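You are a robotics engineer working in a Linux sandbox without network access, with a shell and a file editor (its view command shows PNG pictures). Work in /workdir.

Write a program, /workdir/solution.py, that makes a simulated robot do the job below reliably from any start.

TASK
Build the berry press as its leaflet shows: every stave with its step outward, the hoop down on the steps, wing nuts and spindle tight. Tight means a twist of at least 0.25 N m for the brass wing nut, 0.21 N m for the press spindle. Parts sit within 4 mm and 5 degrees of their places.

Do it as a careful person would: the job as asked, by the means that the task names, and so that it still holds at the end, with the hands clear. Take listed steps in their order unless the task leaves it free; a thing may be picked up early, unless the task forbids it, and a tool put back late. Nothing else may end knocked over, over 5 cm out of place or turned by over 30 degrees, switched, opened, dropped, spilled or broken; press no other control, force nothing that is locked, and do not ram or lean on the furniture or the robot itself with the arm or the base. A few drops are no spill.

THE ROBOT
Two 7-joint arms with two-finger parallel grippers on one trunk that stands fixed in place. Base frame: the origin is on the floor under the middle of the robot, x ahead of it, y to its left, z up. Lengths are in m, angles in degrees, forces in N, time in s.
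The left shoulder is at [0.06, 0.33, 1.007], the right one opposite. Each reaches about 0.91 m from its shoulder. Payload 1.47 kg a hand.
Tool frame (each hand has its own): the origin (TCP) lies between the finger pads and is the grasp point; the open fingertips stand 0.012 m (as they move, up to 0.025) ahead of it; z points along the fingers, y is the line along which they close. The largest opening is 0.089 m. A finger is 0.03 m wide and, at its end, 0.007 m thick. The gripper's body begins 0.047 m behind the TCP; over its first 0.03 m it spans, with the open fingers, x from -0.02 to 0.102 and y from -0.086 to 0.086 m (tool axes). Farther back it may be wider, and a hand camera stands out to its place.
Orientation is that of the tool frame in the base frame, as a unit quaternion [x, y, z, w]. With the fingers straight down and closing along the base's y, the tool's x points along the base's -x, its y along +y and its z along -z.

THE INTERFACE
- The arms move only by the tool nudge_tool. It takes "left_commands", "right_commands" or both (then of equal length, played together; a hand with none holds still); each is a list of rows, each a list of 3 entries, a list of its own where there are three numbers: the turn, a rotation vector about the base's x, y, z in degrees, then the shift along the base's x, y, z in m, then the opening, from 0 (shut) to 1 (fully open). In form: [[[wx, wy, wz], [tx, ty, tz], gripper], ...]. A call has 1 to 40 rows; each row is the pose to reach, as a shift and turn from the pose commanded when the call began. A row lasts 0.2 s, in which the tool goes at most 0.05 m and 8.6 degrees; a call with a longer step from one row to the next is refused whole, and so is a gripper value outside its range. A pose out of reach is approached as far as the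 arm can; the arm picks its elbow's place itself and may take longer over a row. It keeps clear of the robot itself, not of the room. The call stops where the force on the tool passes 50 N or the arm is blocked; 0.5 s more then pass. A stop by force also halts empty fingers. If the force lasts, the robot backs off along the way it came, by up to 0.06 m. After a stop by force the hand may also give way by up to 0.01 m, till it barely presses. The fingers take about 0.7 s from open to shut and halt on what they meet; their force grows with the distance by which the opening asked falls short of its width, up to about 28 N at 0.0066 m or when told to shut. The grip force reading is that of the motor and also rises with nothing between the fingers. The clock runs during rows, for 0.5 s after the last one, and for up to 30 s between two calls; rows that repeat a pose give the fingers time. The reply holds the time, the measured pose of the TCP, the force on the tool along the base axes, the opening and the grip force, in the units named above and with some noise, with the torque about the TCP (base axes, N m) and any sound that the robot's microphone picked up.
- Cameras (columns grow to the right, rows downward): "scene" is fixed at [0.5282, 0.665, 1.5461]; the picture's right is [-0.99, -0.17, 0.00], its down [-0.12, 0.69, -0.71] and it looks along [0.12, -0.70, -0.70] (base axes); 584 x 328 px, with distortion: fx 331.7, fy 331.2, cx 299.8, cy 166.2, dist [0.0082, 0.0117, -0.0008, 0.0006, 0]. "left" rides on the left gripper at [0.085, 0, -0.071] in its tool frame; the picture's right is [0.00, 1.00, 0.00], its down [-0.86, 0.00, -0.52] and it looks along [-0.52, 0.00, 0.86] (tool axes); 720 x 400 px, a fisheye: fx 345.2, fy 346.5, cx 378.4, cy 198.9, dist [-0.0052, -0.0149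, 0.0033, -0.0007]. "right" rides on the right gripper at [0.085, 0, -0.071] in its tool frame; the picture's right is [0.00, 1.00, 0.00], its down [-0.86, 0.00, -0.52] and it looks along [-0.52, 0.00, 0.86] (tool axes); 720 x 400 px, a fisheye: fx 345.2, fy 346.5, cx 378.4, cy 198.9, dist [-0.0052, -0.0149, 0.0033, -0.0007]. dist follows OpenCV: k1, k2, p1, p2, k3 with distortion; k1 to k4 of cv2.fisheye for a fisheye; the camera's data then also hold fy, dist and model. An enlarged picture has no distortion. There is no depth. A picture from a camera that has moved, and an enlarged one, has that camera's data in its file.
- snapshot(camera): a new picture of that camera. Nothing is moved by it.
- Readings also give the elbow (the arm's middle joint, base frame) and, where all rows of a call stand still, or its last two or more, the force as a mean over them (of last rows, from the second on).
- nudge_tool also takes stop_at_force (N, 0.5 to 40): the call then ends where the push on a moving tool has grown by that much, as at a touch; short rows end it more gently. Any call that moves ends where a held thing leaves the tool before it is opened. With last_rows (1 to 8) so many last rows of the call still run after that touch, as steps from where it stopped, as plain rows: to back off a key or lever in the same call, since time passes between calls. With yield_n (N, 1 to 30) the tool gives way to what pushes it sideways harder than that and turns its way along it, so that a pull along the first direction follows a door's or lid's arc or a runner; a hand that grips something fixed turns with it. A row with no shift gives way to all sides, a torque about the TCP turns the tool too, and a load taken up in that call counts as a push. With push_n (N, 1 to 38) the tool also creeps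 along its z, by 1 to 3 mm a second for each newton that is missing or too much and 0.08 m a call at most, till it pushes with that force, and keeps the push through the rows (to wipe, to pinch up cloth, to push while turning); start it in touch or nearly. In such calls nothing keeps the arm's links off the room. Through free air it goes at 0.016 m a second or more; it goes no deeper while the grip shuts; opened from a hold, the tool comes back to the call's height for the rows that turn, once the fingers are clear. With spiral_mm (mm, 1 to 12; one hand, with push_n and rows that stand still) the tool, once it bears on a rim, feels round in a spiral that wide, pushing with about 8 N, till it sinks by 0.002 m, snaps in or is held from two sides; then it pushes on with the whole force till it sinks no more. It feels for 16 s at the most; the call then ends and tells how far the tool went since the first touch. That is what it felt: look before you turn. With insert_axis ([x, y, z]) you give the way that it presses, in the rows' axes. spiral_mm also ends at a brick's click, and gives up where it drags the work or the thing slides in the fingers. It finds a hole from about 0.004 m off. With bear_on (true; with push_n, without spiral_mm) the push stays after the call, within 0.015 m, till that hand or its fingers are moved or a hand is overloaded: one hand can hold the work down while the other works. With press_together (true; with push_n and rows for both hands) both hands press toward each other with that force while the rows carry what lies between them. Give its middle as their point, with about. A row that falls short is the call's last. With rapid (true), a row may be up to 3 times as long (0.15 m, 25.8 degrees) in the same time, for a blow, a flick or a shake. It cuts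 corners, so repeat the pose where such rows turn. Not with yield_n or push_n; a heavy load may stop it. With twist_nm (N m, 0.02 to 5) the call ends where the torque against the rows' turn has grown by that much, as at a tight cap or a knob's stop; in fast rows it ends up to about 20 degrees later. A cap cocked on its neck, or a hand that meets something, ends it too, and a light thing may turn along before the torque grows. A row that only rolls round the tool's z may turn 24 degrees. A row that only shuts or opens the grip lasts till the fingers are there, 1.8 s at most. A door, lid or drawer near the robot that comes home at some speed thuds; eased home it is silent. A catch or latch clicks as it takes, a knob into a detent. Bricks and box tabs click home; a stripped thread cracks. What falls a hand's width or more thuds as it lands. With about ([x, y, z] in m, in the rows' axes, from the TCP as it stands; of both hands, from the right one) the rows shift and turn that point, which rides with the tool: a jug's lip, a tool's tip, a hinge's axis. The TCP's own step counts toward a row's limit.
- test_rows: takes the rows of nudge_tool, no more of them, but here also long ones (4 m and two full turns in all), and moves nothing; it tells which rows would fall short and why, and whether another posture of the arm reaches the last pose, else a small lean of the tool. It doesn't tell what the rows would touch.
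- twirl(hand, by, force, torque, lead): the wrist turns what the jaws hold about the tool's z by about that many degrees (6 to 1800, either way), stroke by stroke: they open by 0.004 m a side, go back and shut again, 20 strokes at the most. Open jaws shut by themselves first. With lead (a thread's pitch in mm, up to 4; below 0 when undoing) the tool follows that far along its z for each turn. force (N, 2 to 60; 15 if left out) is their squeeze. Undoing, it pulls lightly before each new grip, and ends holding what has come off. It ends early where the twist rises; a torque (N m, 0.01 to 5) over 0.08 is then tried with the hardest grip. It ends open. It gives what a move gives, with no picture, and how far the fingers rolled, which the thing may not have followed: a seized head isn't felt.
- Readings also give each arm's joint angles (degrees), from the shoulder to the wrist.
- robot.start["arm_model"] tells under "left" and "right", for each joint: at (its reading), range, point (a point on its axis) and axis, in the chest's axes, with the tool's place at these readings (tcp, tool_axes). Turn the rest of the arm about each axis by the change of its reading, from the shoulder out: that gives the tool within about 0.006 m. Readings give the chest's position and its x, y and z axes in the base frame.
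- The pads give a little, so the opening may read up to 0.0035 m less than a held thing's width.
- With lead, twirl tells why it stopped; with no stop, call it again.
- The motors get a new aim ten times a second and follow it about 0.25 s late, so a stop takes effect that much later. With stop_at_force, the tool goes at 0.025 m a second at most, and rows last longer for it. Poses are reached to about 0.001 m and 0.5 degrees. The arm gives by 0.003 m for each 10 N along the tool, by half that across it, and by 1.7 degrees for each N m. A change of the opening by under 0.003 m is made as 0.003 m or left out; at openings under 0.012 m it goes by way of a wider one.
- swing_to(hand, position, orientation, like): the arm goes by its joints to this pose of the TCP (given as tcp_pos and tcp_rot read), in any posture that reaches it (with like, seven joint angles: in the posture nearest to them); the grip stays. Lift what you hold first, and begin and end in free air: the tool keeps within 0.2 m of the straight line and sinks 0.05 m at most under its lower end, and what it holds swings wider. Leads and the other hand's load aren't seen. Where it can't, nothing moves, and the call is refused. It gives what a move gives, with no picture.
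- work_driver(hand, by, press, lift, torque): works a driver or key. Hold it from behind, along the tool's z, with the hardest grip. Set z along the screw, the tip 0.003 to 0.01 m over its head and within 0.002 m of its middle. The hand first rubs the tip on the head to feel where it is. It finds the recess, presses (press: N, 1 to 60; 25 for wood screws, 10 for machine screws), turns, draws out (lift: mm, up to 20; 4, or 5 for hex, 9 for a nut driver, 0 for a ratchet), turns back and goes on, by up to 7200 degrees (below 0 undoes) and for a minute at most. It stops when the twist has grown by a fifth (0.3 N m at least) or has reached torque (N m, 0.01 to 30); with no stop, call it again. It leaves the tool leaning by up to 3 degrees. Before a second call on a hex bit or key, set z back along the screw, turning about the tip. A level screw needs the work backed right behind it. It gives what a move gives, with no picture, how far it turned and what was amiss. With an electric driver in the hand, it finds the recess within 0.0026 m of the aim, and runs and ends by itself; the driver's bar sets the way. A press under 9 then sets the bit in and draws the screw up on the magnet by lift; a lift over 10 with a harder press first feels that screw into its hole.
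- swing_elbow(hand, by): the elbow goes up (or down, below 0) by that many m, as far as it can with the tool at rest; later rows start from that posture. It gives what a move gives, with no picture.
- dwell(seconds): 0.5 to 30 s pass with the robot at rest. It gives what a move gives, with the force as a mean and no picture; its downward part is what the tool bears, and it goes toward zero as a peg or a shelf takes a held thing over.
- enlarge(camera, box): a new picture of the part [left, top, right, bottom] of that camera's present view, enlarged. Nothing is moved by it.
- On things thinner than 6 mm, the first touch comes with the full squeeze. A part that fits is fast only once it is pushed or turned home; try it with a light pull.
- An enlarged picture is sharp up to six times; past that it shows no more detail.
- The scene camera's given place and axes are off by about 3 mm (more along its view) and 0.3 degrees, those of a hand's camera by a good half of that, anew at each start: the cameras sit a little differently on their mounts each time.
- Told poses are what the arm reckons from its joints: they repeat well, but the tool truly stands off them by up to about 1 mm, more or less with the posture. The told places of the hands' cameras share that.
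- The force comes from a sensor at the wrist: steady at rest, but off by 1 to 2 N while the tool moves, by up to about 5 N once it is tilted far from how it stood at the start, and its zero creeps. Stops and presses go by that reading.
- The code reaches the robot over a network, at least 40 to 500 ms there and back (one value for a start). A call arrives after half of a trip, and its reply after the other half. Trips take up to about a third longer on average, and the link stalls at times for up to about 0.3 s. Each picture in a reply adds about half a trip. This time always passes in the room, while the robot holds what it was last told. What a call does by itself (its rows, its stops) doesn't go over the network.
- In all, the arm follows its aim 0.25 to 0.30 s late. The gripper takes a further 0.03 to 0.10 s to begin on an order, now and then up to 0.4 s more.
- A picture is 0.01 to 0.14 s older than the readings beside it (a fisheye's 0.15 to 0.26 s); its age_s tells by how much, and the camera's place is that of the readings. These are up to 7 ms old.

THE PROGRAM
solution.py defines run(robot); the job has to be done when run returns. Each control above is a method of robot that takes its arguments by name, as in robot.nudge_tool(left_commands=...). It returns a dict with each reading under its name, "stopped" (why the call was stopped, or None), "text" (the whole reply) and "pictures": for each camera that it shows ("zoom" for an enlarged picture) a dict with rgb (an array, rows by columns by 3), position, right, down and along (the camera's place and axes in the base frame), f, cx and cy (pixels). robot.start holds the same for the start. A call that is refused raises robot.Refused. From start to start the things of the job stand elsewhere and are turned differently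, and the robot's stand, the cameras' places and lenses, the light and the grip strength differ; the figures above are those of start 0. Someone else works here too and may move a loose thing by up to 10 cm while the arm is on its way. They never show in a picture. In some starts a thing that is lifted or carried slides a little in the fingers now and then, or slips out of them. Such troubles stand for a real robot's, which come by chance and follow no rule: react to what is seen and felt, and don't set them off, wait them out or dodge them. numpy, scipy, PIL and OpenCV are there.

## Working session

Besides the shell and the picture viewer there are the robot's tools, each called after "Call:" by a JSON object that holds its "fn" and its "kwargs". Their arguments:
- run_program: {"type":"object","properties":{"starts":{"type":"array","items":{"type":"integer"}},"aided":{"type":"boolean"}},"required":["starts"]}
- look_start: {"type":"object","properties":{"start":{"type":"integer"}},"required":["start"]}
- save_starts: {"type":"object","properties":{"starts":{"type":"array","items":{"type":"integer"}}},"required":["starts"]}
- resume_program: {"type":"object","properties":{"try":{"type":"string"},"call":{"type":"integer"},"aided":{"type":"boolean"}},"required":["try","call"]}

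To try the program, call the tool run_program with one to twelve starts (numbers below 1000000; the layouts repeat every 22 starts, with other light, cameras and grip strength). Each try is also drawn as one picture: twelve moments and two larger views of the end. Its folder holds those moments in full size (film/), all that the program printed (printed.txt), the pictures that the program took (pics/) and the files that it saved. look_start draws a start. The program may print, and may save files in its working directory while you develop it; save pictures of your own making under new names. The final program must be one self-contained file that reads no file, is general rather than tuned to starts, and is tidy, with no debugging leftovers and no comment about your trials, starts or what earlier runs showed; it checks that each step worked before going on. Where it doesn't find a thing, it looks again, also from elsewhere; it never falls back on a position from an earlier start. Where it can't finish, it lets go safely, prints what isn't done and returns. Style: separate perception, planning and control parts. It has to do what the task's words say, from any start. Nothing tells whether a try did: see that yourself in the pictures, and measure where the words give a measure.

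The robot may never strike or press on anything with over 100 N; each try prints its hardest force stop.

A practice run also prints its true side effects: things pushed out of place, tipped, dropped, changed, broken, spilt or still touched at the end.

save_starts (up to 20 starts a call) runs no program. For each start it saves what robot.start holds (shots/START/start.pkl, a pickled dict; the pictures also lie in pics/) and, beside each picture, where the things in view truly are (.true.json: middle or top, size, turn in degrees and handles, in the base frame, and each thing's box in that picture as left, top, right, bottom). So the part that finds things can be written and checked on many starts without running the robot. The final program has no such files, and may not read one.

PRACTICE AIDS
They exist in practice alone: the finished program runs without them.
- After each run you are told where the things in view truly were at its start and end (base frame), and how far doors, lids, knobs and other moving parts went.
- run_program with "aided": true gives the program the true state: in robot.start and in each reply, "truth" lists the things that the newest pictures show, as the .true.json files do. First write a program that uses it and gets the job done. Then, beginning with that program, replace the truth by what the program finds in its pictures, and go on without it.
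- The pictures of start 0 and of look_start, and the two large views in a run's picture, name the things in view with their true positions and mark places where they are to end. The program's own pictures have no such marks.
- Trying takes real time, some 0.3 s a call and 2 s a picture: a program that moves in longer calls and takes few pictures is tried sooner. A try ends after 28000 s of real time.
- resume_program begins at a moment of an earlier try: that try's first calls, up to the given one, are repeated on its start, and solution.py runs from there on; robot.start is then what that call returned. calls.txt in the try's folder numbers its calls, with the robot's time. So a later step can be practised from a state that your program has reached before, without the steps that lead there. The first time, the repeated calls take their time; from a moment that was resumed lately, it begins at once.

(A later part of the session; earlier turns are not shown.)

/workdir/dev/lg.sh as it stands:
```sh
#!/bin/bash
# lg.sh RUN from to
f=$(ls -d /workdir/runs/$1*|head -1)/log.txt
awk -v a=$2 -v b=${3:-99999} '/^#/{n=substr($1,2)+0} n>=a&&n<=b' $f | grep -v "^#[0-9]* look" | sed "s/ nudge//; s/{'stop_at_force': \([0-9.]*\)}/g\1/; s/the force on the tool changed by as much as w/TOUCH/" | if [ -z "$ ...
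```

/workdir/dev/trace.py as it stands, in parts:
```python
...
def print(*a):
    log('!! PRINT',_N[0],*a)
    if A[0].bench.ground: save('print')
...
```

```bash
cd /workdir && python dev/sum.py 023 | cut -c1-420; ls runs/023_start74/pics 2>/dev/null | head -3; cat runs/023_start74/printed.txt | tr -s ' ' | head
```

```text
===== 023_start103 
268 hoop | ref0.89 hel0.85(4mm) hel0.87 sea0.72(23mm) {7 turns .10 .23 .58} 
425 wing nut 2 | ref0.97 
    TRACK wing nut * (743.3 -434.0 755.8 y-67.4 t52.0) moved 6.8 21.9 -7.9 like 0.64 ref0.96 hel0.84 sea0.79 {7 turns .28 .38 .46} {6 turns .32 .31 .35} 
   541 The berry press is built. real 1971 cpu 210
===== 023_start70 
46 draw_pan_near | ref0.76 
    TRACK pan * (605.5 66.2 740.1 y-63.5 t0.4) moved 0.0 0.5 -3.3 like 0.86 TRUTH d -0.9 -0.5 0.7 dyaw -0.5 tilt 0 
    TRACK stave  (568.5 319.1 747.5 y-13.0 t0.2) moved -0.9 -4.4 -0.2 like 0.64 TRUTH d -1.7 -3.1 0.0 dyaw -2.0 tilt 0 
53 lay_beam_aside | hel0.88(3mm) 
84 stave 2 | ref0.91(4mm) hel0.84 sea0.82 
176 stave 11 | ref0.86 
   155 the fingers did not get round the stave. 
    TRACK stave * (641.9 -84.3 748.3 y177.4 t0.2) moved 0.2 -0.0 0.0 like 0.83 TRUTH d -0.1 -0.1 0.8 dyaw -0.6 tilt 0 ref0.93 hel0.82 sea0.89 
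211 stave 12 | ref0.92 hel0.92 #207SPIRAL- sea0.85 
276 hoop | ref0.87 hel0.77(4mm) sea0.70(23mm) 
338 beam | ref0.93 hel0.84(4mm) sea0.85 {7 turns .32 .28 .43} {7 turns .31 .39 .40} {7 turns .26 .32 .37} 
   537 The berry press is built. real 2014 cpu 212
===== 023_start71 
200 stave 12 | ref0.96 #190TANGLED #191TANGLED hel0.87 #194TANGLED #195TANGLED #196SPIRAL+ #197TANGLED #198TANGLED sea0.79 
225 stave 9 | #201TANGLED #202TANGLED ref0.93 hel0.84 #221SPIRAL+ sea0.89 
276 hoop | ref0.87 hel0.81(4mm) hel0.85 sea0.82(23mm) 
403 tighten wing nut 1 | sea0.82 z926.2 z925.7 #370[left hand out of reach, row 16 (row 16: joint 7 at its end (1 is at th] z924.3 #375[left hand out of reach, row 16 (row 16: joint 7 at its end (1 is at th] z922.7 #380[left hand out of reach, row 16 (row 16: joint 7 at its end (1 is at th] z922.5 z921.4 z919.8* sea0.83(7mm) {7 turns .27 .30 .41} {7 turns .05 .17 .43} {7 turns .29 .33 .36} 
   541 The berry press is built. real 1981 cpu 205
===== 023_start72 
53 lay_beam_aside | hel0.90(3mm) 
117 stave 6 | ref0.89 hel0.86 #113SPIRAL- sea0.94 
217 stave 9 | ref0.95 hel0.86(3mm) sea0.92 
265 hoop | ref0.95 hel0.88 sea0.61(23mm) 
335 beam | #313TANGLED #314TANGLED ref0.91 hel0.86 sea0.89 {7 turns .33 .39 .46} {7 turns .30 .31 .41} 
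494 spindle | ref0.61 hel0.91 hel0.89 sea0.88(36mm) 
548 tighten spindle | reg0.87(4mm) sea0.78 z935.6 z934.8 z933.3 z930.4 z928.1 z927.0 z925.7* sea0.87(12mm) {7 turns .30 .33 .35} 
   548 The berry press is built. real 2046 cpu 203
===== 023_start73 
197 stave 12 | ref0.95 #188TANGLED #189TANGLED hel0.83 #192TANGLED #193TANGLED #194TANGLED #195TANGLED sea0.89 
221 stave 9 | #198TANGLED #199TANGLED ref0.95 hel0.88 sea0.87 
331 beam | ref0.97 reg0.88(3mm) hel0.83 sea0.89 
348 wing nut 1 | ref1.00 hel0.84 #344SPIRAL+ sea0.88 
398 tighten wing nut 1 | sea0.83 z924.0 #359[left hand out of reach, row 13 (row 13: joint 7 at its end (1 is at th] z923.7 #364[left hand out of reach, row 16 (row 16: joint 7 at its end (1 is at th] z922.8 #369[left hand out of reach, row 16 (row 16: joint 7 at its end (1 is at th] z921.9 z920.5 z917.9 z919.5* sea0.84(7mm) {7 turns .35 .38 .44} {7 turns .30 .33 .46} 
490 spindle | ref0.53(5mm) 
   464 the spindle needs another grasp. ref0.45 
   467 the spindle is not where it was. 
    TRACK spindle * (574.2 -309.4 762.0 y-178.2 t81.7) moved -1.3 -0.4 8.0 like 0.62 ref0.80 reg0.62(5mm) hel0.82(4mm) hel0.82 sea0.65(36mm) 
545 tighten spindle | reg0.58(4mm) sea0.83 z935.9 z934.9 z932.2 z930.9 z928.2 z926.1 z925.4* sea0.85(11mm) {7 turns .27 .29 .34} 
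   545 The berry press is built. real 1961 cpu 211
===== 023_start74 
47 draw_pan_near | ref0.63 
    TRACK pan * (601.6 64.0 745.6 y-60.5 t0.2) moved 0.9 4.3 1.3 like 0.87 TRUTH d 0.1 3.1 6.0 dyaw -0.5 tilt 0 
    TRACK hoop  (755.7 354.3 740.7 y-2.3 t0.1) moved 2.2 4.6 0.1 like 0.70 TRUTH d 1.7 5.3 0.7 dyaw -0.0 tilt 0 
    TRACK rack  (572.7 -125.1 739.9 y178.1 t0.1) moved 2.3 -3.6 -0.3 like 0.69 
    TRACK stave  (543.0 -174.3 747.8 y178.3 t0.0) moved 2.4 -3.6 -0.2 like 0.75 TRUTH d 2.0 -1.3 0.3 dyaw 0.3 tilt 0 
69 stave 1 | ref0.93 reg0.93(5mm) ali0.46(6mm) hel0.93 ali0.55(5mm) sea0.94 
85 stave 2 | ref0.96(3mm) ali0.55(6mm) hel0.82 ali0.56(5mm) sea0.86 
101 stave 3 | ref0.88 ali0.55(5mm) hel0.86 ali0.50(6mm) sea0.93 
116 stave 6 | ref0.89 ali0.52(6mm) hel0.86 ali0.61(5mm) sea0.67 
132 stave 4 | ref0.94 ali0.61(6mm) hel0.85 ali0.53(6mm) sea0.88 
183 stave 5 | ref0.90 hel0.83(4mm) hel0.84 
   147 stave 5 did not go in. hel0.95(5mm) 
    TRACK stave * (660.7 250.5 740.9 y-159.7 t0.3) moved 0.6 0.1 -0.0 like 0.87 TRUTH d -0.1 0.4 0.4 dyaw 0.3 tilt 0 #159TANGLED #160TANGLED ref0.95 hel0.89 #179SPIRAL+ sea0.72 
198 stave 11 | ref0.96 ali0.37(4mm) hel0.86 ali0.53(5mm) sea0.91 
215 stave 10 | ref0.82 reg0.54(3mm) hel0.86 reg0.54 sea0.88 
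263 stave 12 | ref0.95 reg0.49(3mm) ali0.54(6mm) hel0.87(5mm) ali0.54(6mm) hel0.88 
   230 stave 12 did not go in. hel0.80 
    TRACK stave * (657.1 250.8 744.5 y0.6 t0.2) moved -2.9 0.1 -0.4 like 0.78 TRUTH d -0.8 -0.4 4.0 dyaw 0.6 tilt 0 ref0.86 ali0.57(5mm) hel0.88(5mm) ali0.56(5mm) hel0.86 ali0.56(6mm) sea0.83(3mm) 
280 stave 9 | ref0.88 reg0.37 hel0.71 reg0.37 sea0.62 
329 stave 8 | ref0.50 reg0.44 hel0.80(4mm) reg0.46 hel0.85 
   294 stave 8 did not go in. hel0.89 
    TRACK rack  (565.9 -129.9 745.6 y5.5 t0.0) moved -6.9 -4.8 5.7 like 0.54 
    TRACK stave * (538.2 -390.5 744.2 y-179.7 t0.2) moved -1.7 0.2 0.6 like 0.81 TRUTH d 1.3 2.6 3.7 dyaw 0.3 tilt 0 
    TRACK stave  (545.7 -168.3 741.2 y-176.5 t0.0) moved 2.7 6.0 -6.6 like 0.75 TRUTH d 3.7 9.7 -6.3 dyaw -1.5 tilt 0 
    TRACK spindle  (806.7 -364.8 760.0 y-179.7 t86.6) moved -4.1 -0.3 3.2 like 0.48 ref0.43 
   307 the stave is not where it was. 
    TRACK rack  (566.1 -124.1 745.9 y5.6 t0.1) moved 0.2 5.8 0.3 like 0.77 
    TRACK stave * (543.0 -174.9 752.8 y-175.0 t0.0) moved -2.7 -6.6 11.7 like 0.83 TRUTH d 1.0 3.1 5.3 dyaw -0.0 tilt 0 
    TRACK spindle  (812.1 -366.7 752.1 y176.9 t85.5) moved 7.2 -2.0 -11.9 like 0.49 ref0.80 ali0.56(5mm) hel0.88 ali0.58(5mm) sea0.86 
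376 stave 7 | ref0.92 reg0.47 hel0.82(6mm) reg0.48 hel0.86 
   344 stave 7 did not go in. hel0.80 
    TRACK stave * (537.9 -388.6 744.1 y160.0 t0.3) moved -2.6 1.8 0.3 like 0.83 TRUTH d 0.6 3.4 3.6 dyaw -0.0 tilt 0 ref0.91(5mm) reg0.59 hel0.68(6mm) reg0.58 hel0.76 #372SPIRAL+ reg0.55 sea0.67 
392 hoop | ref0.95 ali0.56(6mm) hel0.85 ali0.58(6mm) sea0.85(22mm) 
409 plate | ref0.86 reg0.49 hel0.65(3mm) reg0.58 sea0.58(13mm) 
455 tube 1 | ref0.91 hel0.85 reg0.59 sea0.79(13mm) 
   424 tube 1 is not seen in its place. 
    TRACK tube * (504.7 60.9 716.3 y151.5 t14.3) moved -45.2 -113.4 -60.8 like 0.65 ref0.67(25mm) 
   431 the tube needs another grasp. ref0.30 
   433 the tube is not where it was. 
    TRACK tube  (761.1 -267.8 754.5 y7.2 t0.5) moved -3.7 -1.9 -0.2 like 0.73 
    TRACK tube * (544.6 156.8 777.4 y-1.8 t0.0) moved 42.5 107.1 37.4 like 0.84 ref0.70 reg0.87(3mm) hel0.84(8mm) hel0.86 ali0.57(6mm) sea0.87(20mm) 
472 tube 2 | ref0.62 reg0.51 hel0.96(3mm) #468SPIRAL- reg0.59 sea0.88(14mm) 
502 beam | ref0.96 reg0.57 ali0.57(4mm) hel0.73(4mm) #485SPIRAL+ #488SPIRAL- reg0.56 ali0.59(4mm) hel0.72 reg0.58(4mm) ali0.58(6mm) hel0.83 #498SPIRAL+ ali0.55(6mm) sea0.84 
525 wing nut 1 | ref0.38 
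   505 the wing nut is not where it was. 
    TRACK wing nut * (538.4 -364.4 745.6 y24.9 t0.0) moved 29.2 -86.3 1.9 like 0.88 ref0.99(4mm) reg0.47 hel0.96 #521SPIRAL+ reg0.51 sea0.55 
574 tighten wing nut 1 | ali0.33(4mm) sea0.99 z927.2 z925.4 #541[left hand out of reach, row 16 (row 16: joint 7 at its end (1 is at th] z924.3 #546[left hand out of reach, row 16 (row 16: joint 7 at its end (1 is at th] z922.8 #551[left hand out of reach, row 16 (row 16: joint 7 at its end (1 is at th] z922.9 z919.5 z920.9* ali0.31(5mm) sea0.98(8mm) {7 turns .26 .20 .42} 
662 wing nut 2 | ref0.58 
   577 the wing nut is not where it was. 
    TRACK wing nut * (538.1 -364.2 745.5 y25.0 t0.0) moved -0.3 0.2 -0.1 like 0.84 ref0.28 
   583 the wing nut is not where it was. 
    TRACK wing nut * (537.9 -364.5 745.6 y25.0 t0.0) moved -0.2 -0.3 0.1 like 0.84 ref0.97 #594TANGLED reg0.62(4mm) hel0.70(4mm) #597TANGLED #598TANGLED hel0.66 #609SPIRAL+ #612SPIRAL- hel0.59(9mm) hel0.61(7mm) 
   619 wing nut 2 did not go in. hel0.57 
    TRACK wing nut * (551.7 -347.8 745.0 y171.9 t0.0) moved -9.0 2.3 -0.5 like 0.86 ref0.60 
   631 the wing nut is not where it was. 
    TRACK wing nut * (552.0 -347.9 744.6 y172.1 t0.0) moved 0.3 -0.1 -0.4 like 0.82 ref0.29 
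   638 the wing nut is not where it was. 
    TRACK wing nut * (552.2 -347.5 744.7 y172.8 t0.0) moved 0.2 0.4 0.1 like 0.85 ref0.98(3mm) hel0.75 #655SPIRAL+ #658SPIRAL+ reg0.59 sea0.82(4mm) 
710 tighten wing nut 2 | reg0.61 sea0.81 z924.9 z924.4 z923.1 z921.8 z921.8 z919.2 z919.8* reg0.41 sea0.55(8mm) {7 turns .23 .32 .41} 
743 spindle | ref0.48 
   712 the spindle is not where it was. 
    TRACK spindle * (806.5 -363.0 756.7 y-176.0 t78.0) moved -8.0 2.4 0.9 like 0.54 ref0.72 
   718 the spindle needs another grasp. ref0.52(4mm) 
   721 the spindle needs another grasp. ref0.53(3mm) 
   723 the spindle needs another grasp. ref0.66(5mm) reg0.39 hel0.75 reg0.41 hel0.75 #739SPIRAL+ sea0.68(27mm) 
799 tighten spindle | ali0.32(3mm) sea0.95 z936.8 z936.0 z934.8 z931.8 z929.9 z928.3 z928.0* ali0.56(6mm) sea0.73(12mm) {7 turns .28 .32 .38} 
   799 The berry press is built. real 3159 cpu 527
===== 023_start76 
72 draw_pan_near | ref0.81 
    TRACK pan * (597.5 -65.3 739.7 y-62.8 t0.1) moved -1.7 -0.1 1.5 like 0.91 TRUTH d -0.8 -0.5 0.2 dyaw 0.2 tilt 0 
    TRACK hoop  (773.1 258.6 739.9 y5.7 t0.1) moved -3.5 -1.1 2.1 like 1.07 TRUTH d -2.9 -2.4 -0.1 dyaw 0.0 tilt 0 ref0.83 
    TRACK pan * (597.3 -65.1 740.0 y-62.7 t0.1) moved -0.2 0.1 0.2 like 0.91 TRUTH d -1.0 -0.5 0.5 dyaw 0.3 tilt 0 ref0.83 
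    TRACK pan * (597.5 -65.4 740.1 y-62.8 t0.1) moved -0.6 -0.9 -0.5 like 0.91 TRUTH d -0.8 -0.6 0.6 dyaw 0.2 tilt 0 
111 stave 2 | ref0.93 hel0.81 #107SPIRAL- sea0.86 
144 stave 4 | ref0.93 hel0.91 #140SPIRAL+ sea0.88 
260 stave 8 | ref0.92 hel0.89(3mm) sea0.82 
295 hoop | ref0.78 hel0.88(5mm) hel0.87 sea0.80(23mm) 
374 wing nut 1 | ref0.99 hel0.90 #370SPIRAL+ sea0.87(7mm) {7 turns .09 .21 .43} {7 turns .23 .33 .40} 
502 spindle | ref0.73 reg0.55 hel0.73 reg0.71(3mm) sea0.70(35mm) {6 turns .29 .33 .36} 
   551 The berry press is built. real 2141 cpu 243
===== 023_start88 {7 turns .27 .31 .45} 
445 wing nut 2 | ref0.96 
   400 the fingers did not get round the wing nut. 
    TRACK wing nut * (575.3 -387.0 749.9 y-37.7 t90.0) moved -12.9 22.8 -0.0 like 0.80 ref0.95 
   412 the fingers did not get round the wing nut. 
    TRACK wing nut * (582.7 -388.7 749.9 y-13.3 t90.0) moved 11.8 -3.8 0.0 like 0.86 ref0.96 
   423 the fingers did not get round the wing nut. 
    TRACK wing nut * (583.8 -386.3 748.6 y51.6 t44.1) moved 0.8 6.1 6.9 like 0.83 ref0.97 
   429 the wing nut needs another grasp. ref0.88 hel0.86 sea0.84 {7 turns .29 .37 .41} {6 turns .31 .33 .39} 
   557 The berry press is built. real 1975 cpu 228
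===== 023_start97 
266 hoop | ref0.87 hel0.92(4mm) hel0.89 sea0.63(23mm) {7 turns .36 .39 .45} 
421 wing nut 2 | #399TANGLED #400TANGLED ref0.99 hel0.89 sea0.84 {7 turns .31 .39 .47} 
503 spindle | ref0.81 hel0.82 
    TRACK spindle * (592.7 -444.0 752.0 y-100.6 t85.5) moved 0.3 0.5 -0.3 like 0.62 ref0.75 hel0.75 sea0.73(35mm) {7 turns .28 .33 .35} 
   556 The berry press is built. real 1915 cpu 197
 
```

```bash
cd /workdir && du -sh runs shots tmp; find runs -name "*.png" | grep -c pics; find runs -type d -name pics | head; ls shots | head -30; python - <<'E'
import pickle,glob,numpy as np
from scipy.spatial.transform import Rotation as R
for d in sorted(glob.glob('runs/02[0-3]*')):
    fs=sorted(glob.glob(d+'/s0*.pkl'))
    if not fs: continue
    th,inl,h,hs=pickle.load(open(fs[0],'rb'))
    print(d[5:],*[ (np.round(R.from_matrix(x[0][:3,:3]).as_rotvec(degrees=True),2),np.round(x[0][:3,3]*1000,1)) for x in hs])
E
```

```text
911M	runs
94M	shots
40M	tmp
1
runs/002_start1/pics
0
1
10
11
12
13
14
15
16
17
18
19
2
20
21
23
3
38
4
45
5
6
60
67
7
8
82
9
020_start45 (array([0.01, 0.01, 0.02]), array([-0.4, -0.9,  2.1])) (array([0.01, 0.01, 0.02]), array([ 1.6, -1.2, -0.7]))
020_start49 (array([0.01, 0.02, 0.05]), array([-0.3, -2.1,  0.9])) (array([ 0.01,  0.  , -0.02]), array([ 0.3, -1.6, -0.4]))
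020_start50 (array([ 0.01, -0.02, -0.05]), array([-0.2, -2. ,  3.2])) (array([ 0.01, -0.02, -0.03]), array([-0.2, -2.1,  0.4]))
020_start55 (array([ 0.  , -0.01, -0.04]), array([-3.4, -0.4, -1.7])) (array([0.01, 0.  , 0.  ]), array([ 2.2, -0.3, -1. ]))
021_start45 (array([0.01, 0.  , 0.01]), array([-0.4, -1.3,  2. ])) (array([ 0.01, -0.01, -0.  ]), array([ 1.2, -1.3, -0.4]))
021_start49 (array([0.01, 0.01, 0.02]), array([-0.1, -1.8,  0.8])) (array([ 0.01,  0.01, -0.  ]), array([-0.2, -1.5, -0.2]))
021_start55 (array([ 0.  , -0.01, -0.04]), array([-3.6, -0.2, -1.4])) (array([ 0.01,  0.  , -0.  ]), array([ 2. ,  0. , -0.9]))
021_start56 (array([0.  , 0.01, 0.04]), array([-0.4, -1.9, -1.7])) (array([ 0.01, -0.  , -0.01]), array([ 1.1, -0.7,  1.2]))
021_start59 (array([0.  , 0.  , 0.02]), array([ 0.8, -2.3,  1.8])) (array([ 0.01, -0.  , -0.01]), array([ 0.7, -0.8, -1.7]))
021_start60 (array([0.01, 0.01, 0.02]), array([-0.9, -1.2, -1.2])) (array([ 0.01,  0.  , -0.01]), array([ 2.3, -2.1,  4.3]))
021_start63 (array([ 0.01, -0.01, -0.01]), array([ 0.6,  0.3, -1.9])) (array([ 0.  , -0.01, -0.02]), array([ 0.8, -1.6,  3.4]))
021_start64 (array([ 0.01,  0.  , -0.02]), array([-1.1, -1.3, -2.1])) (array([-0.  , -0.02, -0.04]), array([ 0.2, -1.9,  1.4]))
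021_start65 (array([ 0.01, -0.  , -0.01]), array([-0.7, -0.6,  0.8])) (array([ 0.01, -0.02, -0.03]), array([ 0.3, -2.1,  2.5]))
022_start66 (array([0.01, 0.02, 0.03]), array([-1.5,  0.3, -1.8])) (array([ 0.01, -0.02, -0.04]), array([1.3, 0.2, 1.3]))
022_start67 (array([0.01, 0.02, 0.02]), array([-0.6,  0.5, -0. ])) (array([ 0.  , -0.01, -0.02]), array([ 1.8, -0.3,  2.4]))
022_start68 (array([0.  , 0.01, 0.01]), array([0.6, 0.1, 0.9])) (array([ 0.  , -0.03, -0.01]), array([-0.2, -0.4,  2.5]))
022_start69 (array([0.01, 0.  , 0.01]), array([-1.3, -3. ,  3.3])) (array([0.01, 0.  , 0.01]), array([1.2, 0.2, 1.9]))
022_start75 (array([0.  , 0.01, 0.  ]), array([-2. ,  1. , -4.5])) (array([ 0.01, -0.03, -0.03]), array([ 1. , -0.1,  3.6]))
022_start77 (array([ 0.  , -0.01, -0.01]), array([ 1.5, -0.9, -1.2])) (array([ 0.01,  0.01, -0.  ]), array([ 2. , -0.9,  1.4]))
022_start79 (array([ 0.  , -0.02, -0.01]), array([-2. , -1.6,  3.6])) (array([ 0.01, -0.01, -0.02]), array([ 1.3, -0.7, -2. ]))
022_start81 (array([ 0.  ,  0.01, -0.01]), array([ 0.4, -0.2, -1.8])) (array([ 0.01, -0.01, -0.02]), array([ 0.9, -0.9,  0. ]))
022_start82 (array([0.01, 0.02, 0.03]), array([-1.7, -2.4, -4.4])) (array([ 0.01, -0.  , -0.03]), array([ 1.7, -1.6, -4.2]))
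023_start103 (array([ 0.01, -0.02, -0.06]), array([-0.1, -1.1,  1.6])) (array([ 0.01, -0.  , -0.  ]), array([ 1.2, -0.9,  1.6]))
023_start70 (array([ 0.01,  0.  , -0.  ]), array([-1.7, -1.3, -0.1])) (array([ 0.  , -0.02, -0.03]), array([ 1.6, -0.1,  4.3]))
023_start71 (array([ 0.01, -0.01, -0.02]), array([-0.1, -0.3, -1.3])) (array([-0., -0.,  0.]), array([-0.9, -2.2,  2.6]))
023_start72 (array([-0.  ,  0.01,  0.02]), array([ 1.3, -0.9,  3. ])) (array([ 0.01, -0.01, -0.02]), array([ 1.8, -1.3, -1.7]))
023_start73 (array([ 0.  , -0.01, -0.02]), array([-2.8, -0.2, -2.6])) (array([ 0.01, -0.  , -0.02]), array([ 0.7, -1. , -2.7]))
023_start74 (array([ 0.01, -0.  ,  0.02]), array([ 0.9, -0.9, -2.2])) (array([-0.  ,  0.01,  0.01]), array([ 0.5, -2.5, -3.1]))
023_start76 (array([0.01, 0.01, 0.01]), array([-0.4, -1.4,  1.1])) (array([ 0.01, -0.01, -0.02]), array([ 1.8, -2. ,  3.6]))
023_start88 (array([0.01, 0.01, 0.02]), array([ 0.2, -1.1, -0.8])) (array([ 0.  , -0.01, -0.02]), array([ 0.5, -0.6,  1. ]))
023_start97 (array([ 0.  , -0.01, -0.01]), array([-1.1,  0.7,  3.5])) (array([ 0.01, -0.01, -0.02]), array([ 0.4,  0.5, -3.2]))
```

```bash
cd /workdir && cat src/30_perception.py
```

```text
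# ======================================================================================================================
# Perception
# ======================================================================================================================

class Thing:
    """A shape with the pose at which it is believed to be."""

    def __init__(self, kind, pose, shape=None):
        self.kind, self.pose, self.shape = kind, pose, shape or kind.shape
        self.likeness = 0.0

    def at(self, pose):
        return Thing(self.kind, pose, self.shape)

    @property
    def middle(self):
        return apply(self.pose, self.shape.middle)


class View:
    """An enlarged (undistorted) picture. `mount` corrects the told camera pose; `fingers` hide part of it."""

    def __init__(self, picture, mount, fingers=()):
        self.rgb = picture["rgb"]
        self.told = frame(picture["position"], picture["down"], picture["along"])
        self.pose = self.told @ mount
        self.focal = picture["f"]
        self.centre = np.array([picture["cx"], picture["cy"]]) - 0.5
        self.fingers = list(fingers)
        smooth = cv2.GaussianBlur(self.rgb.astype(np.float32), (0, 0), 0.8)
        self.tone = np.log(smooth + 0.25 * smooth.mean() + 1)

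    @property
    def eye(self):
        return self.pose[:3, 3]

    def clear(self):
        """1 where the picture is not taken up by the fingers, else 0."""
        return self.beside(self.fingers, 4)

    def beside(self, things, margin):
        """1 where the picture is more than `margin` pixels away from the things, else 0."""
        mask = np.ones(self.rgb.shape[:2], np.uint8)
        for thing in things:
            for solid in thing.shape.solids:
                corners = apply(thing.pose, solid.corners)
                if ((corners - self.eye) @ self.pose[:3, 2]).min() > 10 * MM:
                    cv2.fillConvexPoly(mask, cv2.convexHull(self.project(corners).astype(np.int32)), 0)
        return cv2.erode(mask, None, iterations=margin)

    def hues(self):
        """Logarithmic lightness against the whole picture, and redness and yellowness against the grey fingers."""
        red, green, blue = cv2.split(np.log(cv2.blur(self.rgb, (3, 3)).astype(np.float32) + 8))
        light, redness, yellowness = (red + green) / 2, red - green, green - blue
        grey = cv2.dilate(self.clear, None, iterations=14) == 0
        return light - np.median(light[self.clear > 0]), redness - np.median(redness[grey]), yellowness - np.median(yellowness[grey])

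    def colours(self):
        """For each colour of the kit, how much each pixel looks like it, in per cent."""
        light, redness, yellowness = self.hues()
        brass = ramp(yellowness - redness, 0.25, 0.45) * ramp(redness, -0.22, -0.14)
        shares = {"red": ramp(redness - yellowness, 0.06, 0.2), "brass": brass,
                  "wood": ramp(yellowness, 0.08, 0.16) * ramp(redness + yellowness, 0.24, 0.34) * (1 - brass) * ramp(light, -0.9, -0.5),
                  "pale": ramp(light, 0.12, 0.28) * ramp(yellowness, 0.1, 0.18),
                  "steel": ramp(np.abs(redness + 0.05) + np.abs(yellowness + 0.04), 0.29, 0.15) * ramp(light, -0.6, -0.1),
                  "black": ramp(light, -0.1, -0.45) * ramp(np.abs(redness - yellowness), 0.3, 0.15)}
        return {colour: (100 * share).astype(np.uint8) for colour, share in shares.items()}

    def project(self, points):
        local = apply(inverse(self.pose), points)
        return local[..., :2] / np.maximum(local[..., 2:], 1e-3) * self.focal + self.centre

    def covers(self, pixels, border=4):
        return ((pixels >= border) & (pixels < np.array(self.rgb.shape[1::-1]) - border)).all(-1)

    def hidden(self, points, things, margin=0.7 * MM):
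        hidden = np.zeros(len(points), bool)
        middles, radii = np.reshape([thing.middle for thing in things], (-1, 3)), np.array([thing.shape.radius for thing in things])
        for thing in itertools.compress(things, in_line(middles, radii + margin, points, self.eye).any(1)):
            back = inverse(thing.pose)
            hidden |= thing.shape.hides(apply(back, points), apply(back, self.eye), margin)
        return hidden

    def edges_of(self, thing, others):
        """Indices of the thing's edge points that this picture shows."""
        index = thing.shape.outline(apply(inverse(thing.pose), self.eye))
        points = apply(thing.pose, thing.shape.points[index])
        end_on = np.abs((unit(points - self.eye) * (thing.shape.tangents[index] @ thing.pose[:3, :3].T)).sum(1)) > 0.985
        others = [other for other in [*others, *self.fingers] if other is not thing]
        return index[self.covers(self.project(points)) & ~end_on & ~self.hidden(points, others)]


def sample_image(image, pixels):
    pixels = pixels.astype(np.float32)
    return cv2.remap(image, pixels[..., 0], pixels[..., 1], cv2.INTER_LINEAR, borderMode=cv2.BORDER_REPLICATE)


class EdgeMatch:
    """For each visible edge point of a thing, the strongest picture edges within reach across it."""

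    CHOICES = 4
    FAINTEST = 0.022

    def __init__(self, view, thing, others, reach):
        self.view = view
        index = view.edges_of(thing, others)
        self.points = thing.shape.points[index]
        if not len(index):
            return
        points = apply(thing.pose, self.points)
        pixels = view.project(points)
        along = unit(view.project(points + MM * thing.shape.tangents[index] @ thing.pose[:3, :3].T) - pixels)
        self.across = along[:, ::-1] * [1, -1]
        self.scale = view.focal / max(50 * MM, np.median((points - view.eye) @ view.pose[:3, 2]))
        half = int(max(3, reach * self.scale)) + 2
        offsets = np.arange(-half, half + 1.0)
        line = pixels[:, None] + offsets[:, None] * self.across[:, None]
        profile = np.mean([sample_image(view.tone, line + step * along[:, None]) for step in (-3, -1.5, 0, 1.5, 3)], 0)
        slope = norm(profile[:, 2:] - profile[:, :-2], axis=2) / 2
        before, here, after = slope[:, :-2], slope[:, 1:-1], slope[:, 2:]
        peak = np.where((here > before) & (here >= after) & (here > self.FAINTEST), here, 0)
        place = offsets[2:-2] + 0.5 * (before - after) / np.minimum(before - 2 * here + after, -1e-9)
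        best = np.argsort(-peak, axis=1)[:, :self.CHOICES]
        peak = np.take_along_axis(peak, best, 1)
        self.strength = peak / (peak + 0.08)
        self.places = np.where(peak > 0, np.take_along_axis(place, best, 1), 0) + (pixels * self.across).sum(1)[:, None]

    def misses(self, pose, width):
        """Signed distance from each point to its likeliest edge, and how far that edge can be trusted."""
        here = (self.view.project(apply(pose, self.points)) * self.across).sum(1)
        miss = (self.places - here[:, None]) / self.scale
        trust = self.strength * np.exp(-0.5 * (miss / max(width, 0.7 / self.scale)) ** 2)
        best = np.arange(len(miss)), trust.argmax(1)
        return miss[best], trust[best]

    def gradient(self, pose):
        """The points in the base frame, and the direction in which moving each lessens its miss."""
        points = apply(pose, self.points)
        local = apply(inverse(self.view.pose), points)
        sideways = np.column_stack([self.across, -(self.across * local[:, :2]).sum(1) / local[:, 2]])
        return points, sideways * (self.view.focal / self.scale / local[:, 2:]) @ self.view.pose[:3, :3].T


def match_edges(thing, views, others, reach):
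    matches = [EdgeMatch(view, thing, others, reach) for view in views]
    return [match for match in matches if len(match.points)]


def agreement(thing, views, others=(), width=0.5 * MM):
    """How well the pictures bear out the thing's edges, from 0 to 1."""
    trust = [match.misses(thing.pose, width)[1] for match in match_edges(thing, views, others, 3 * width)]
    return float(np.minimum(np.concatenate(trust) / 0.5, 1).mean()) if sum(map(len, trust)) > 15 else 0.0


def fit_pose(thing, views, others=(), reach=4 * MM, slack=(10, 10, 10, 10, 10, 10), pivot=None, finest=0.25 * MM):
    """Moves the thing till its edges lie on those in the pictures; returns their agreement.

    `slack` tells how far it may be off: in millimetres along, then in degrees about, the axes of the pivot.
    """
    pivot = shift(thing.middle) if pivot is None else pivot
    start = inverse(pivot) @ thing.pose
    stiffness = np.diag(1 / np.concatenate([np.array(slack[:3]) * MM, np.radians(slack[3:])]) ** 2)
    change = np.zeros(6)
    width = reach / 2
    while True:
        matches = match_edges(thing, views, others, 2.5 * width)
        for _ in range(6):
            curvature, pull = stiffness.copy(), -stiffness @ change
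            for match in matches:
                miss, trust = match.misses(thing.pose, width)
                points, gradient = match.gradient(thing.pose)
                lever = np.cross(points - apply(pivot, change[:3]), gradient)
                jacobian = np.hstack([gradient @ pivot[:3, :3], lever @ pivot[:3, :3]])
                weighted = jacobian.T * trust / (4 * width) ** 2
                curvature += weighted @ jacobian
                pull += weighted @ miss
            change += np.linalg.solve(curvature, pull)
            thing.pose = pivot @ shift(change[:3]) @ turn(np.degrees(change[3:])) @ start
        if width <= finest * 1.01:
            return agreement(thing, views, others)
        width = max(finest, width / 2)


def best_fit(thing, poses, views, others, slack, pivot=None):
    """Fits the thing from the most promising of many poses; returns its agreement with the pictures."""
    others = [other for other in others if other is not thing]
    trials = sorted(map(thing.at, poses), key=lambda trial: -agreement(trial, views, others, 1.5 * MM))[:4]
    scores = [fit_pose(trial, views, others, 4 * MM, slack, pivot) for trial in trials]
    thing.pose = trials[np.argmax(scores)].pose
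    return max(scores)


def refit(thing, views, others):
    """Corrects the pose of a thing at rest; returns its agreement with the pictures."""
    pose = lifted(thing.pose, max(0, TABLE - apply(thing.pose, thing.shape.corners)[:, 2].min()))
    rolls = np.arange(-12, 13, 4) if thing.kind.period else np.zeros(1)
    if abs(pose[2, 2]) > 0.9995:
        return best_fit(thing, [pose @ turn(Z * roll) for roll in rolls], views, others, (4, 4, 0.5, 0.2, 0.2, 4))
    pitched = [displaced(pose, pitch * np.cross(Z, pose[:3, 2]), 0) for pitch in (0, -4, 4)]
    best_fit(thing, [pose @ turn(2 * Z * roll) for pose in pitched for roll in rolls], views, others, (4, 4, 1.5, 5, 5, 5))
    return settle(thing, views, others)


def settle(thing, views, others):
    """Lays a thing on the table or the board in one of its rests, if that fits about as well; returns its agreement."""
    score, pivot, poses = agreement(thing, views, others), shift(thing.middle), []
    laid, others = thing.at(thing.pose), [other for other in others if other is not thing]
    sight, foot = min((view.eye - thing.middle for view in views), key=norm), [[*thing.middle[:2], TABLE + BOARD_TOP / 2]]
    top = TABLE + BOARD_TOP * any(other.kind is BOARD and other.shape.contains(apply(inverse(other.pose), foot)) for other in others)
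    for rest, twin in itertools.product(thing.kind.rests, thing.kind.twins):
        up = thing.pose[:3, :3] @ (rest @ twin)[2, :3]
        pose = pivot @ turn(unit(np.cross(up, Z)) * angle_between(up, Z)) @ inverse(pivot) @ thing.pose
        gap = apply(pose, thing.shape.corners)[:, 2].min() - top
        if up[2] > 0.6 and abs(gap) < 12 * MM:
            poses += [shift(-sight / sight[2] * gap) @ pose, lifted(pose, -gap)]
    rival = best_fit(laid, poses, views, others, (4, 4, 0.1, 0.1, 0.1, 4)) if poses else 0
    if rival > 0.85 * score and not overlaps(laid, others):
        thing.pose = laid.pose
    return max(score, rival)


def pinched(shape, hold):
    """A pose in the tool frame, shifted so that the pads meet the shape evenly, and the width between them."""
    x, y, z = apply(hold, shape.skin).T
    y = y[(np.abs(x) < 15 * MM) & (np.abs(z) < 24 * MM) & (np.abs(y) < 30 * MM)]
    return (shift(-Y * (y.min() + y.max()) / 2) @ hold, np.ptp(y)) if len(y) else (hold, np.inf)


def fit_held(thing, tool, opening, views, others):
    """Corrects the pose of a thing between the fingers, in which it may have slid or swung; returns its agreement."""
    pads, hold = shift(Z * 0.015), inverse(tool) @ thing.pose
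    score = fit_pose(thing, views, others, 3 * MM, (0.5, 0.3, 2, 0.3, 1, 0.3), tool @ pads)
    if min(agreement(thing, [view], others) for view in views) > 0.75:
        return score
    slides = [length * unit(-tool[2, :3] * [1, 0, 1]) + X * aside for length, aside, _ in box(range(-6, 34, 3), (-4, 0, 4), [0]) * MM]
    swings = [*(Y * angle for angle in (0, -30, -18, -10, -4, 4, 10, 18, 30)), X * 6, X * -6]
    holds = [pinched(thing.shape, pads @ turn(swing) @ shift(slide) @ inverse(pads) @ hold) for slide in slides for swing in swings]
    poses = [thing.pose, *(tool @ hold for hold, width in holds if abs(width - opening) < 6.5 * MM)]
    moved = thing.at(thing.pose)
    rival = best_fit(moved, poses, views, [other for other in others if other is not thing], (3, 2, 3, 3, 5, 1), tool @ pads)
    if rival > score + 0.05:
        thing.pose, score = moved.pose, rival
    return score


def fit_seated(thing, place, leeway, views, others):
    """Finds a thing that has settled in its place or up to `leeway` above it, maybe turned; returns its agreement."""
    base = frame(place[:3, 3], thing.pose[:3, 1], Z)
    yaws = range(0, 180, 12) if thing.kind in THREADS else [0]
    poses = [lifted(base, height) @ turn(Z * yaw) for height in np.arange(0, leeway, 4 * MM) for yaw in yaws]
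    if thing.kind is HOOP:
        poses += [lifted(base, 1.3 * MM * lean) @ turn(bearing(angle) * lean) for lean in (4, 8) for angle in range(0, 360, 45)]
    lean = 0.4 if thing.kind in THREADS else 1
    return best_fit(thing, poses, views, others, (0.6, 0.6, 2, lean, lean, 6), place)


def align(view, landmark, others):
    """Corrects the pose of a view so that it shows a landmark where that is known to be; returns their agreement."""
    seen = landmark.at(landmark.pose)
    poses = [shift(view.pose[:3, :3] @ offset) @ landmark.pose for offset in box((-3, 0, 3), (-3, 0, 3), [0]) * MM]
    score = best_fit(seen, poses, [view], [other for other in others if other is not landmark], (3, 3, 0.5, 0.1, 0.1, 0.2),
                     frame(landmark.middle, view.pose[:3, 1], view.pose[:3, 2]))
    view.pose = landmark.pose @ inverse(seen.pose) @ view.pose
    return score


def camera_mount(views):
    """The correction to the told pose of a hand's camera, from where the open fingers show in its views."""
    told = inverse(views[0].fingers[0].pose) @ views[0].told
    views = [copy.copy(view) for view in views]
    for view in views:
        view.pose, view.fingers = told, []
    tips = Thing(None, np.eye(4), fingertips_shape())
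    fit_pose(tips, views, reach=6 * MM, slack=(5, 5, 5, 0.05, 0.05, 0.05), finest=0.15 * MM)
    return inverse(tips.pose @ told) @ told
```

```bash
cd /workdir && ls runs/023_start74/*.jpg | tr '\n' ' ' | sed 's#runs/023_start74/##g' | cut -c1-1500; python - <<'E'
import cv2,numpy as np
d='runs/023_start74/'
ims=[cv2.imread(d+f) for f in ('o022_refit.jpg','o029_refit.jpg','o062_register.jpg')]
print([i.shape for i in ims])
E
dev/lg.sh 023_start74 200 232
```

```text
o022_refit.jpg o029_refit.jpg o047_track.jpg o050_held.jpg o056_refit.jpg o062_register.jpg o063_held.jpg o068_register.jpg o069_seated.jpg o071_refit.jpg o078_register.jpg o079_held.jpg o084_register.jpg o085_seated.jpg o087_refit.jpg o094_register.jpg o095_held.jpg o100_register.jpg o101_seated.jpg o103_refit.jpg o109_register.jpg o110_held.jpg o115_register.jpg o116_seated.jpg o118_refit.jpg o125_register.jpg o126_held.jpg o131_register.jpg o132_seated.jpg o134_refit.jpg o142_register.jpg o143_held.jpg o146_register.jpg o147_held.jpg o149_held.jpg o158_track.jpg o168_refit.jpg o175_register.jpg o176_held.jpg o182_register.jpg o183_seated.jpg o185_refit.jpg o191_register.jpg o192_held.jpg o197_register.jpg o198_seated.jpg o201_refit.jpg o208_register.jpg o209_held.jpg o214_register.jpg o215_seated.jpg o218_refit.jpg o225_register.jpg o226_held.jpg o229_register.jpg o230_held.jpg o233_held.jpg o241_track.jpg o244_refit.jpg o252_register.jpg o253_held.jpg o256_register.jpg o257_held.jpg o262_register.jpg o263_seated.jpg o266_refit.jpg o273_register.jpg o274_held.jpg o279_register.jpg o280_seated.jpg o282_refit.jpg o289_register.jpg o290_held.jpg o293_register.jpg o294_held.jpg o296_held.jpg o304_track.jpg o307_refit.jpg o312_track.jpg o315_refit.jpg o322_register.jpg o323_held.jpg o328_register.jpg o329_seated.jpg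 o332_refit.jpg o339_register.jpg o340_held.jpg o343_register.jpg o344_held.jpg o346_held.jpg o355_track.jpg o357_refit.jpg o364_register.jpg o365_held.jpg o368_regi
[(720, 720, 3), (720, 720, 3), (720, 720, 3)]
#200 t437 r 16  (600.3 -125.6 894.1 y1.3 t0.5) F 0.0 -0.2 0.1 w59.9 j7 24  
    refit stave (601.2 -124.5 747.8 y179.4 t0.1) moved 0.4 0.8 0.0 rot 0.0 -0.0 -1.5 score 0.82  TRUTH d 2.3 2.6 0.3 dyaw 1.4 tilt 0
#202 t438 r 2  (601.3 -124.1 894.9 y-0.3 t0.4) F -0.1 -0.3 0.1 w28.1 j7 25  
#203 t442 r 14 g7 (601.7 -124.0 834.9 y-0.3 t0.4) F -0.3 -0.2 0.2 w28.1 j7 26  
#204 t443 r 2  (601.7 -124.0 834.8 y-0.3 t0.4) F 0.0 -0.4 0.2 w14.0 j7 26  
#205 t445 r 6  (601.4 -124.2 875.8 y-0.3 t0.3) F 0.0 -0.2 -0.2 w14.0 j7 25  
#206 t449 r 18  (649.7 10.1 975.2 y44.8 t0.7) F -0.1 -0.3 0.0 w14.0 j7 -10  
#207 t454 r 18 g7 (650.6 11.3 891.7 y44.7 t0.2) F -0.2 -0.2 -0.2 w14.0 j7 -9  
    register pan (600.0 63.4 740.1 y-60.5 t0.0) moved -1.3 3.4 -1.2 rot 0.0 0.0 -0.0 score 0.54  TRUTH d -1.2 2.7 0.6 dyaw -0.5 tilt 0
    align pan moved 1.4 -2.6 0.0 rot 0.04 0.02 0.04 score 0.87
    held stave (647.7 12.0 805.2 y-135.4 t0.5) moved -2.8 0.7 0.5 rot 0.5 -0.5 -0.0 score 0.86 0.85 0.86 TRUTH d -0.6 2.6 0.7 dyaw -0.4 tilt 0
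#210 t459 r 2  (651.5 13.9 891.5 y44.8 t0.9) F -0.2 -0.5 -0.3 w14.0 j7 -8  
#211 t463 r 15 g5 (652.1 14.0 843.0 y44.8 t0.9) F -0.1 -0.1 0.6 w14.0 j7 -8  TOUCH
#212 t464 r 2  (652.1 14.0 843.0 y44.8 t0.9) F 0.0 -0.2 0.2 w28.1 j7 -8  
#213 t466 r 5  (653.2 14.6 902.6 y44.8 t0.9) F 0.0 -0.2 0.1 w28.1 j7 -9  
    register pan (600.7 63.6 740.0 y-60.7 t0.0) moved 0.7 0.2 -0.1 rot 0.0 0.0 -0.3 score 0.54  TRUTH d -0.6 2.9 0.5 dyaw -0.7 tilt 0
    align pan moved 0.7 -2.6 0.2 rot 0.06 -0.02 0.11 score 0.87
    seated stave (649.2 14.1 755.9 y-135.5 t0.4) moved 0.5 0.6 -0.6 rot -0.2 -0.1 -0.3 score 0.88 0.87 0.90 TRUTH d 0.2 3.5 -0.6 dyaw -0.5 tilt 0
== SAVE 215 install stave 10 real 919 cpu 144
#216 t473 r 23  (499.6 -419.7 1060.2 y-13.1 t38.5) F 0.0 -0.2 0.0 w28.1 j7 -36  
#217 t477 l 14  (604.6 381.3 893.5 y5.2 t0.1) F 0.4 -0.2 -0.5 w59.9 j7 -8  
    refit stave (605.0 381.2 747.2 y4.4 t0.1) moved 0.0 -0.3 0.1 rot 0.0 0.0 -0.2 score 0.95  TRUTH d -1.0 -0.9 -0.3 dyaw -0.6 tilt 0
#219 t478 l 2  (605.2 380.5 893.9 y4.5 t0.2) F 0.1 -0.2 -0.4 w28.1 j7 -8  
#220 t482 l 14 g7 (605.2 381.3 833.9 y4.6 t0.2) F 0.1 -0.3 -0.2 w28.1 j7 -11  
#221 t483 l 2  (605.2 381.2 834.0 y4.6 t0.2) F 0.2 -0.5 -0.2 w14.0 j7 -11  
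#222 t485 l 6  (605.2 380.9 874.4 y4.5 t0.2) F 0.2 -0.2 -0.6 w14.0 j7 -10  
#223 t490 l 19  (668.2 80.4 976.3 y-75.3 t0.1) F 0.1 -0.2 -0.5 w14.0 j7 -56  
#224 t494 l 18 g7 (667.6 80.6 890.9 y-75.3 t0.1) F 0.2 -0.2 -0.6 w14.0 j7 -56  
    register pan (601.2 60.4 740.1 y-60.4 t0.0) moved 0.5 -3.2 0.1 rot 0.0 0.0 0.3 score 0.49  TRUTH d -0.1 -0.3 0.6 dyaw -0.4 tilt 0
    align pan moved 0.5 6.0 3.6 rot 0.04 0.03 0.13 score 0.54
    held stave (668.1 77.5 809.1 y-75.0 t1.2) moved 1.1 -4.3 4.9 rot 0.9 0.5 0.3 score 0.87 0.82 0.92 TRUTH d 0.6 -3.5 4.6 dyaw 0.0 tilt 0
#227 t501 l 8  (667.1 82.2 972.9 y-75.3 t1.0) F 0.1 -0.1 -0.6 w14.0 j7 -56  
#228 t505 l 17 g7 (667.2 82.5 892.7 y-75.3 t1.0) F 0.2 -0.4 -0.5 w14.0 j7 -57  
    register pan (601.3 60.3 740.6 y-60.5 t0.0) moved 0.1 -0.1 0.4 rot 0.0 0.0 -0.0 score 0.96  TRUTH d 0.1 -0.3 1.1 dyaw -0.5 tilt 0
    align pan moved 0.4 5.8 3.5 rot 0.02 0.02 0.14 score 0.54
    held stave (668.2 78.2 811.5 y-75.0 t0.2) moved -0.2 0.1 0.6 rot 0.1 0.1 0.0 score 0.88 0.84 0.92 TRUTH d 0.3 -3.0 5.0 dyaw 0.0 tilt 1
!! PRINT 230 Setback: stave 12 did not go in.
#231 t510 l 19  (655.3 250.0 860.1 y-0.1 t1.2) F 0.1 -0.4 -0.7 w14.0 j7 -2  
#232 t512 l 4 g7 (655.5 249.7 846.1 y-0.1 t1.2) F 0.2 -0.3 -0.3 w14.0 j7 -2  
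```

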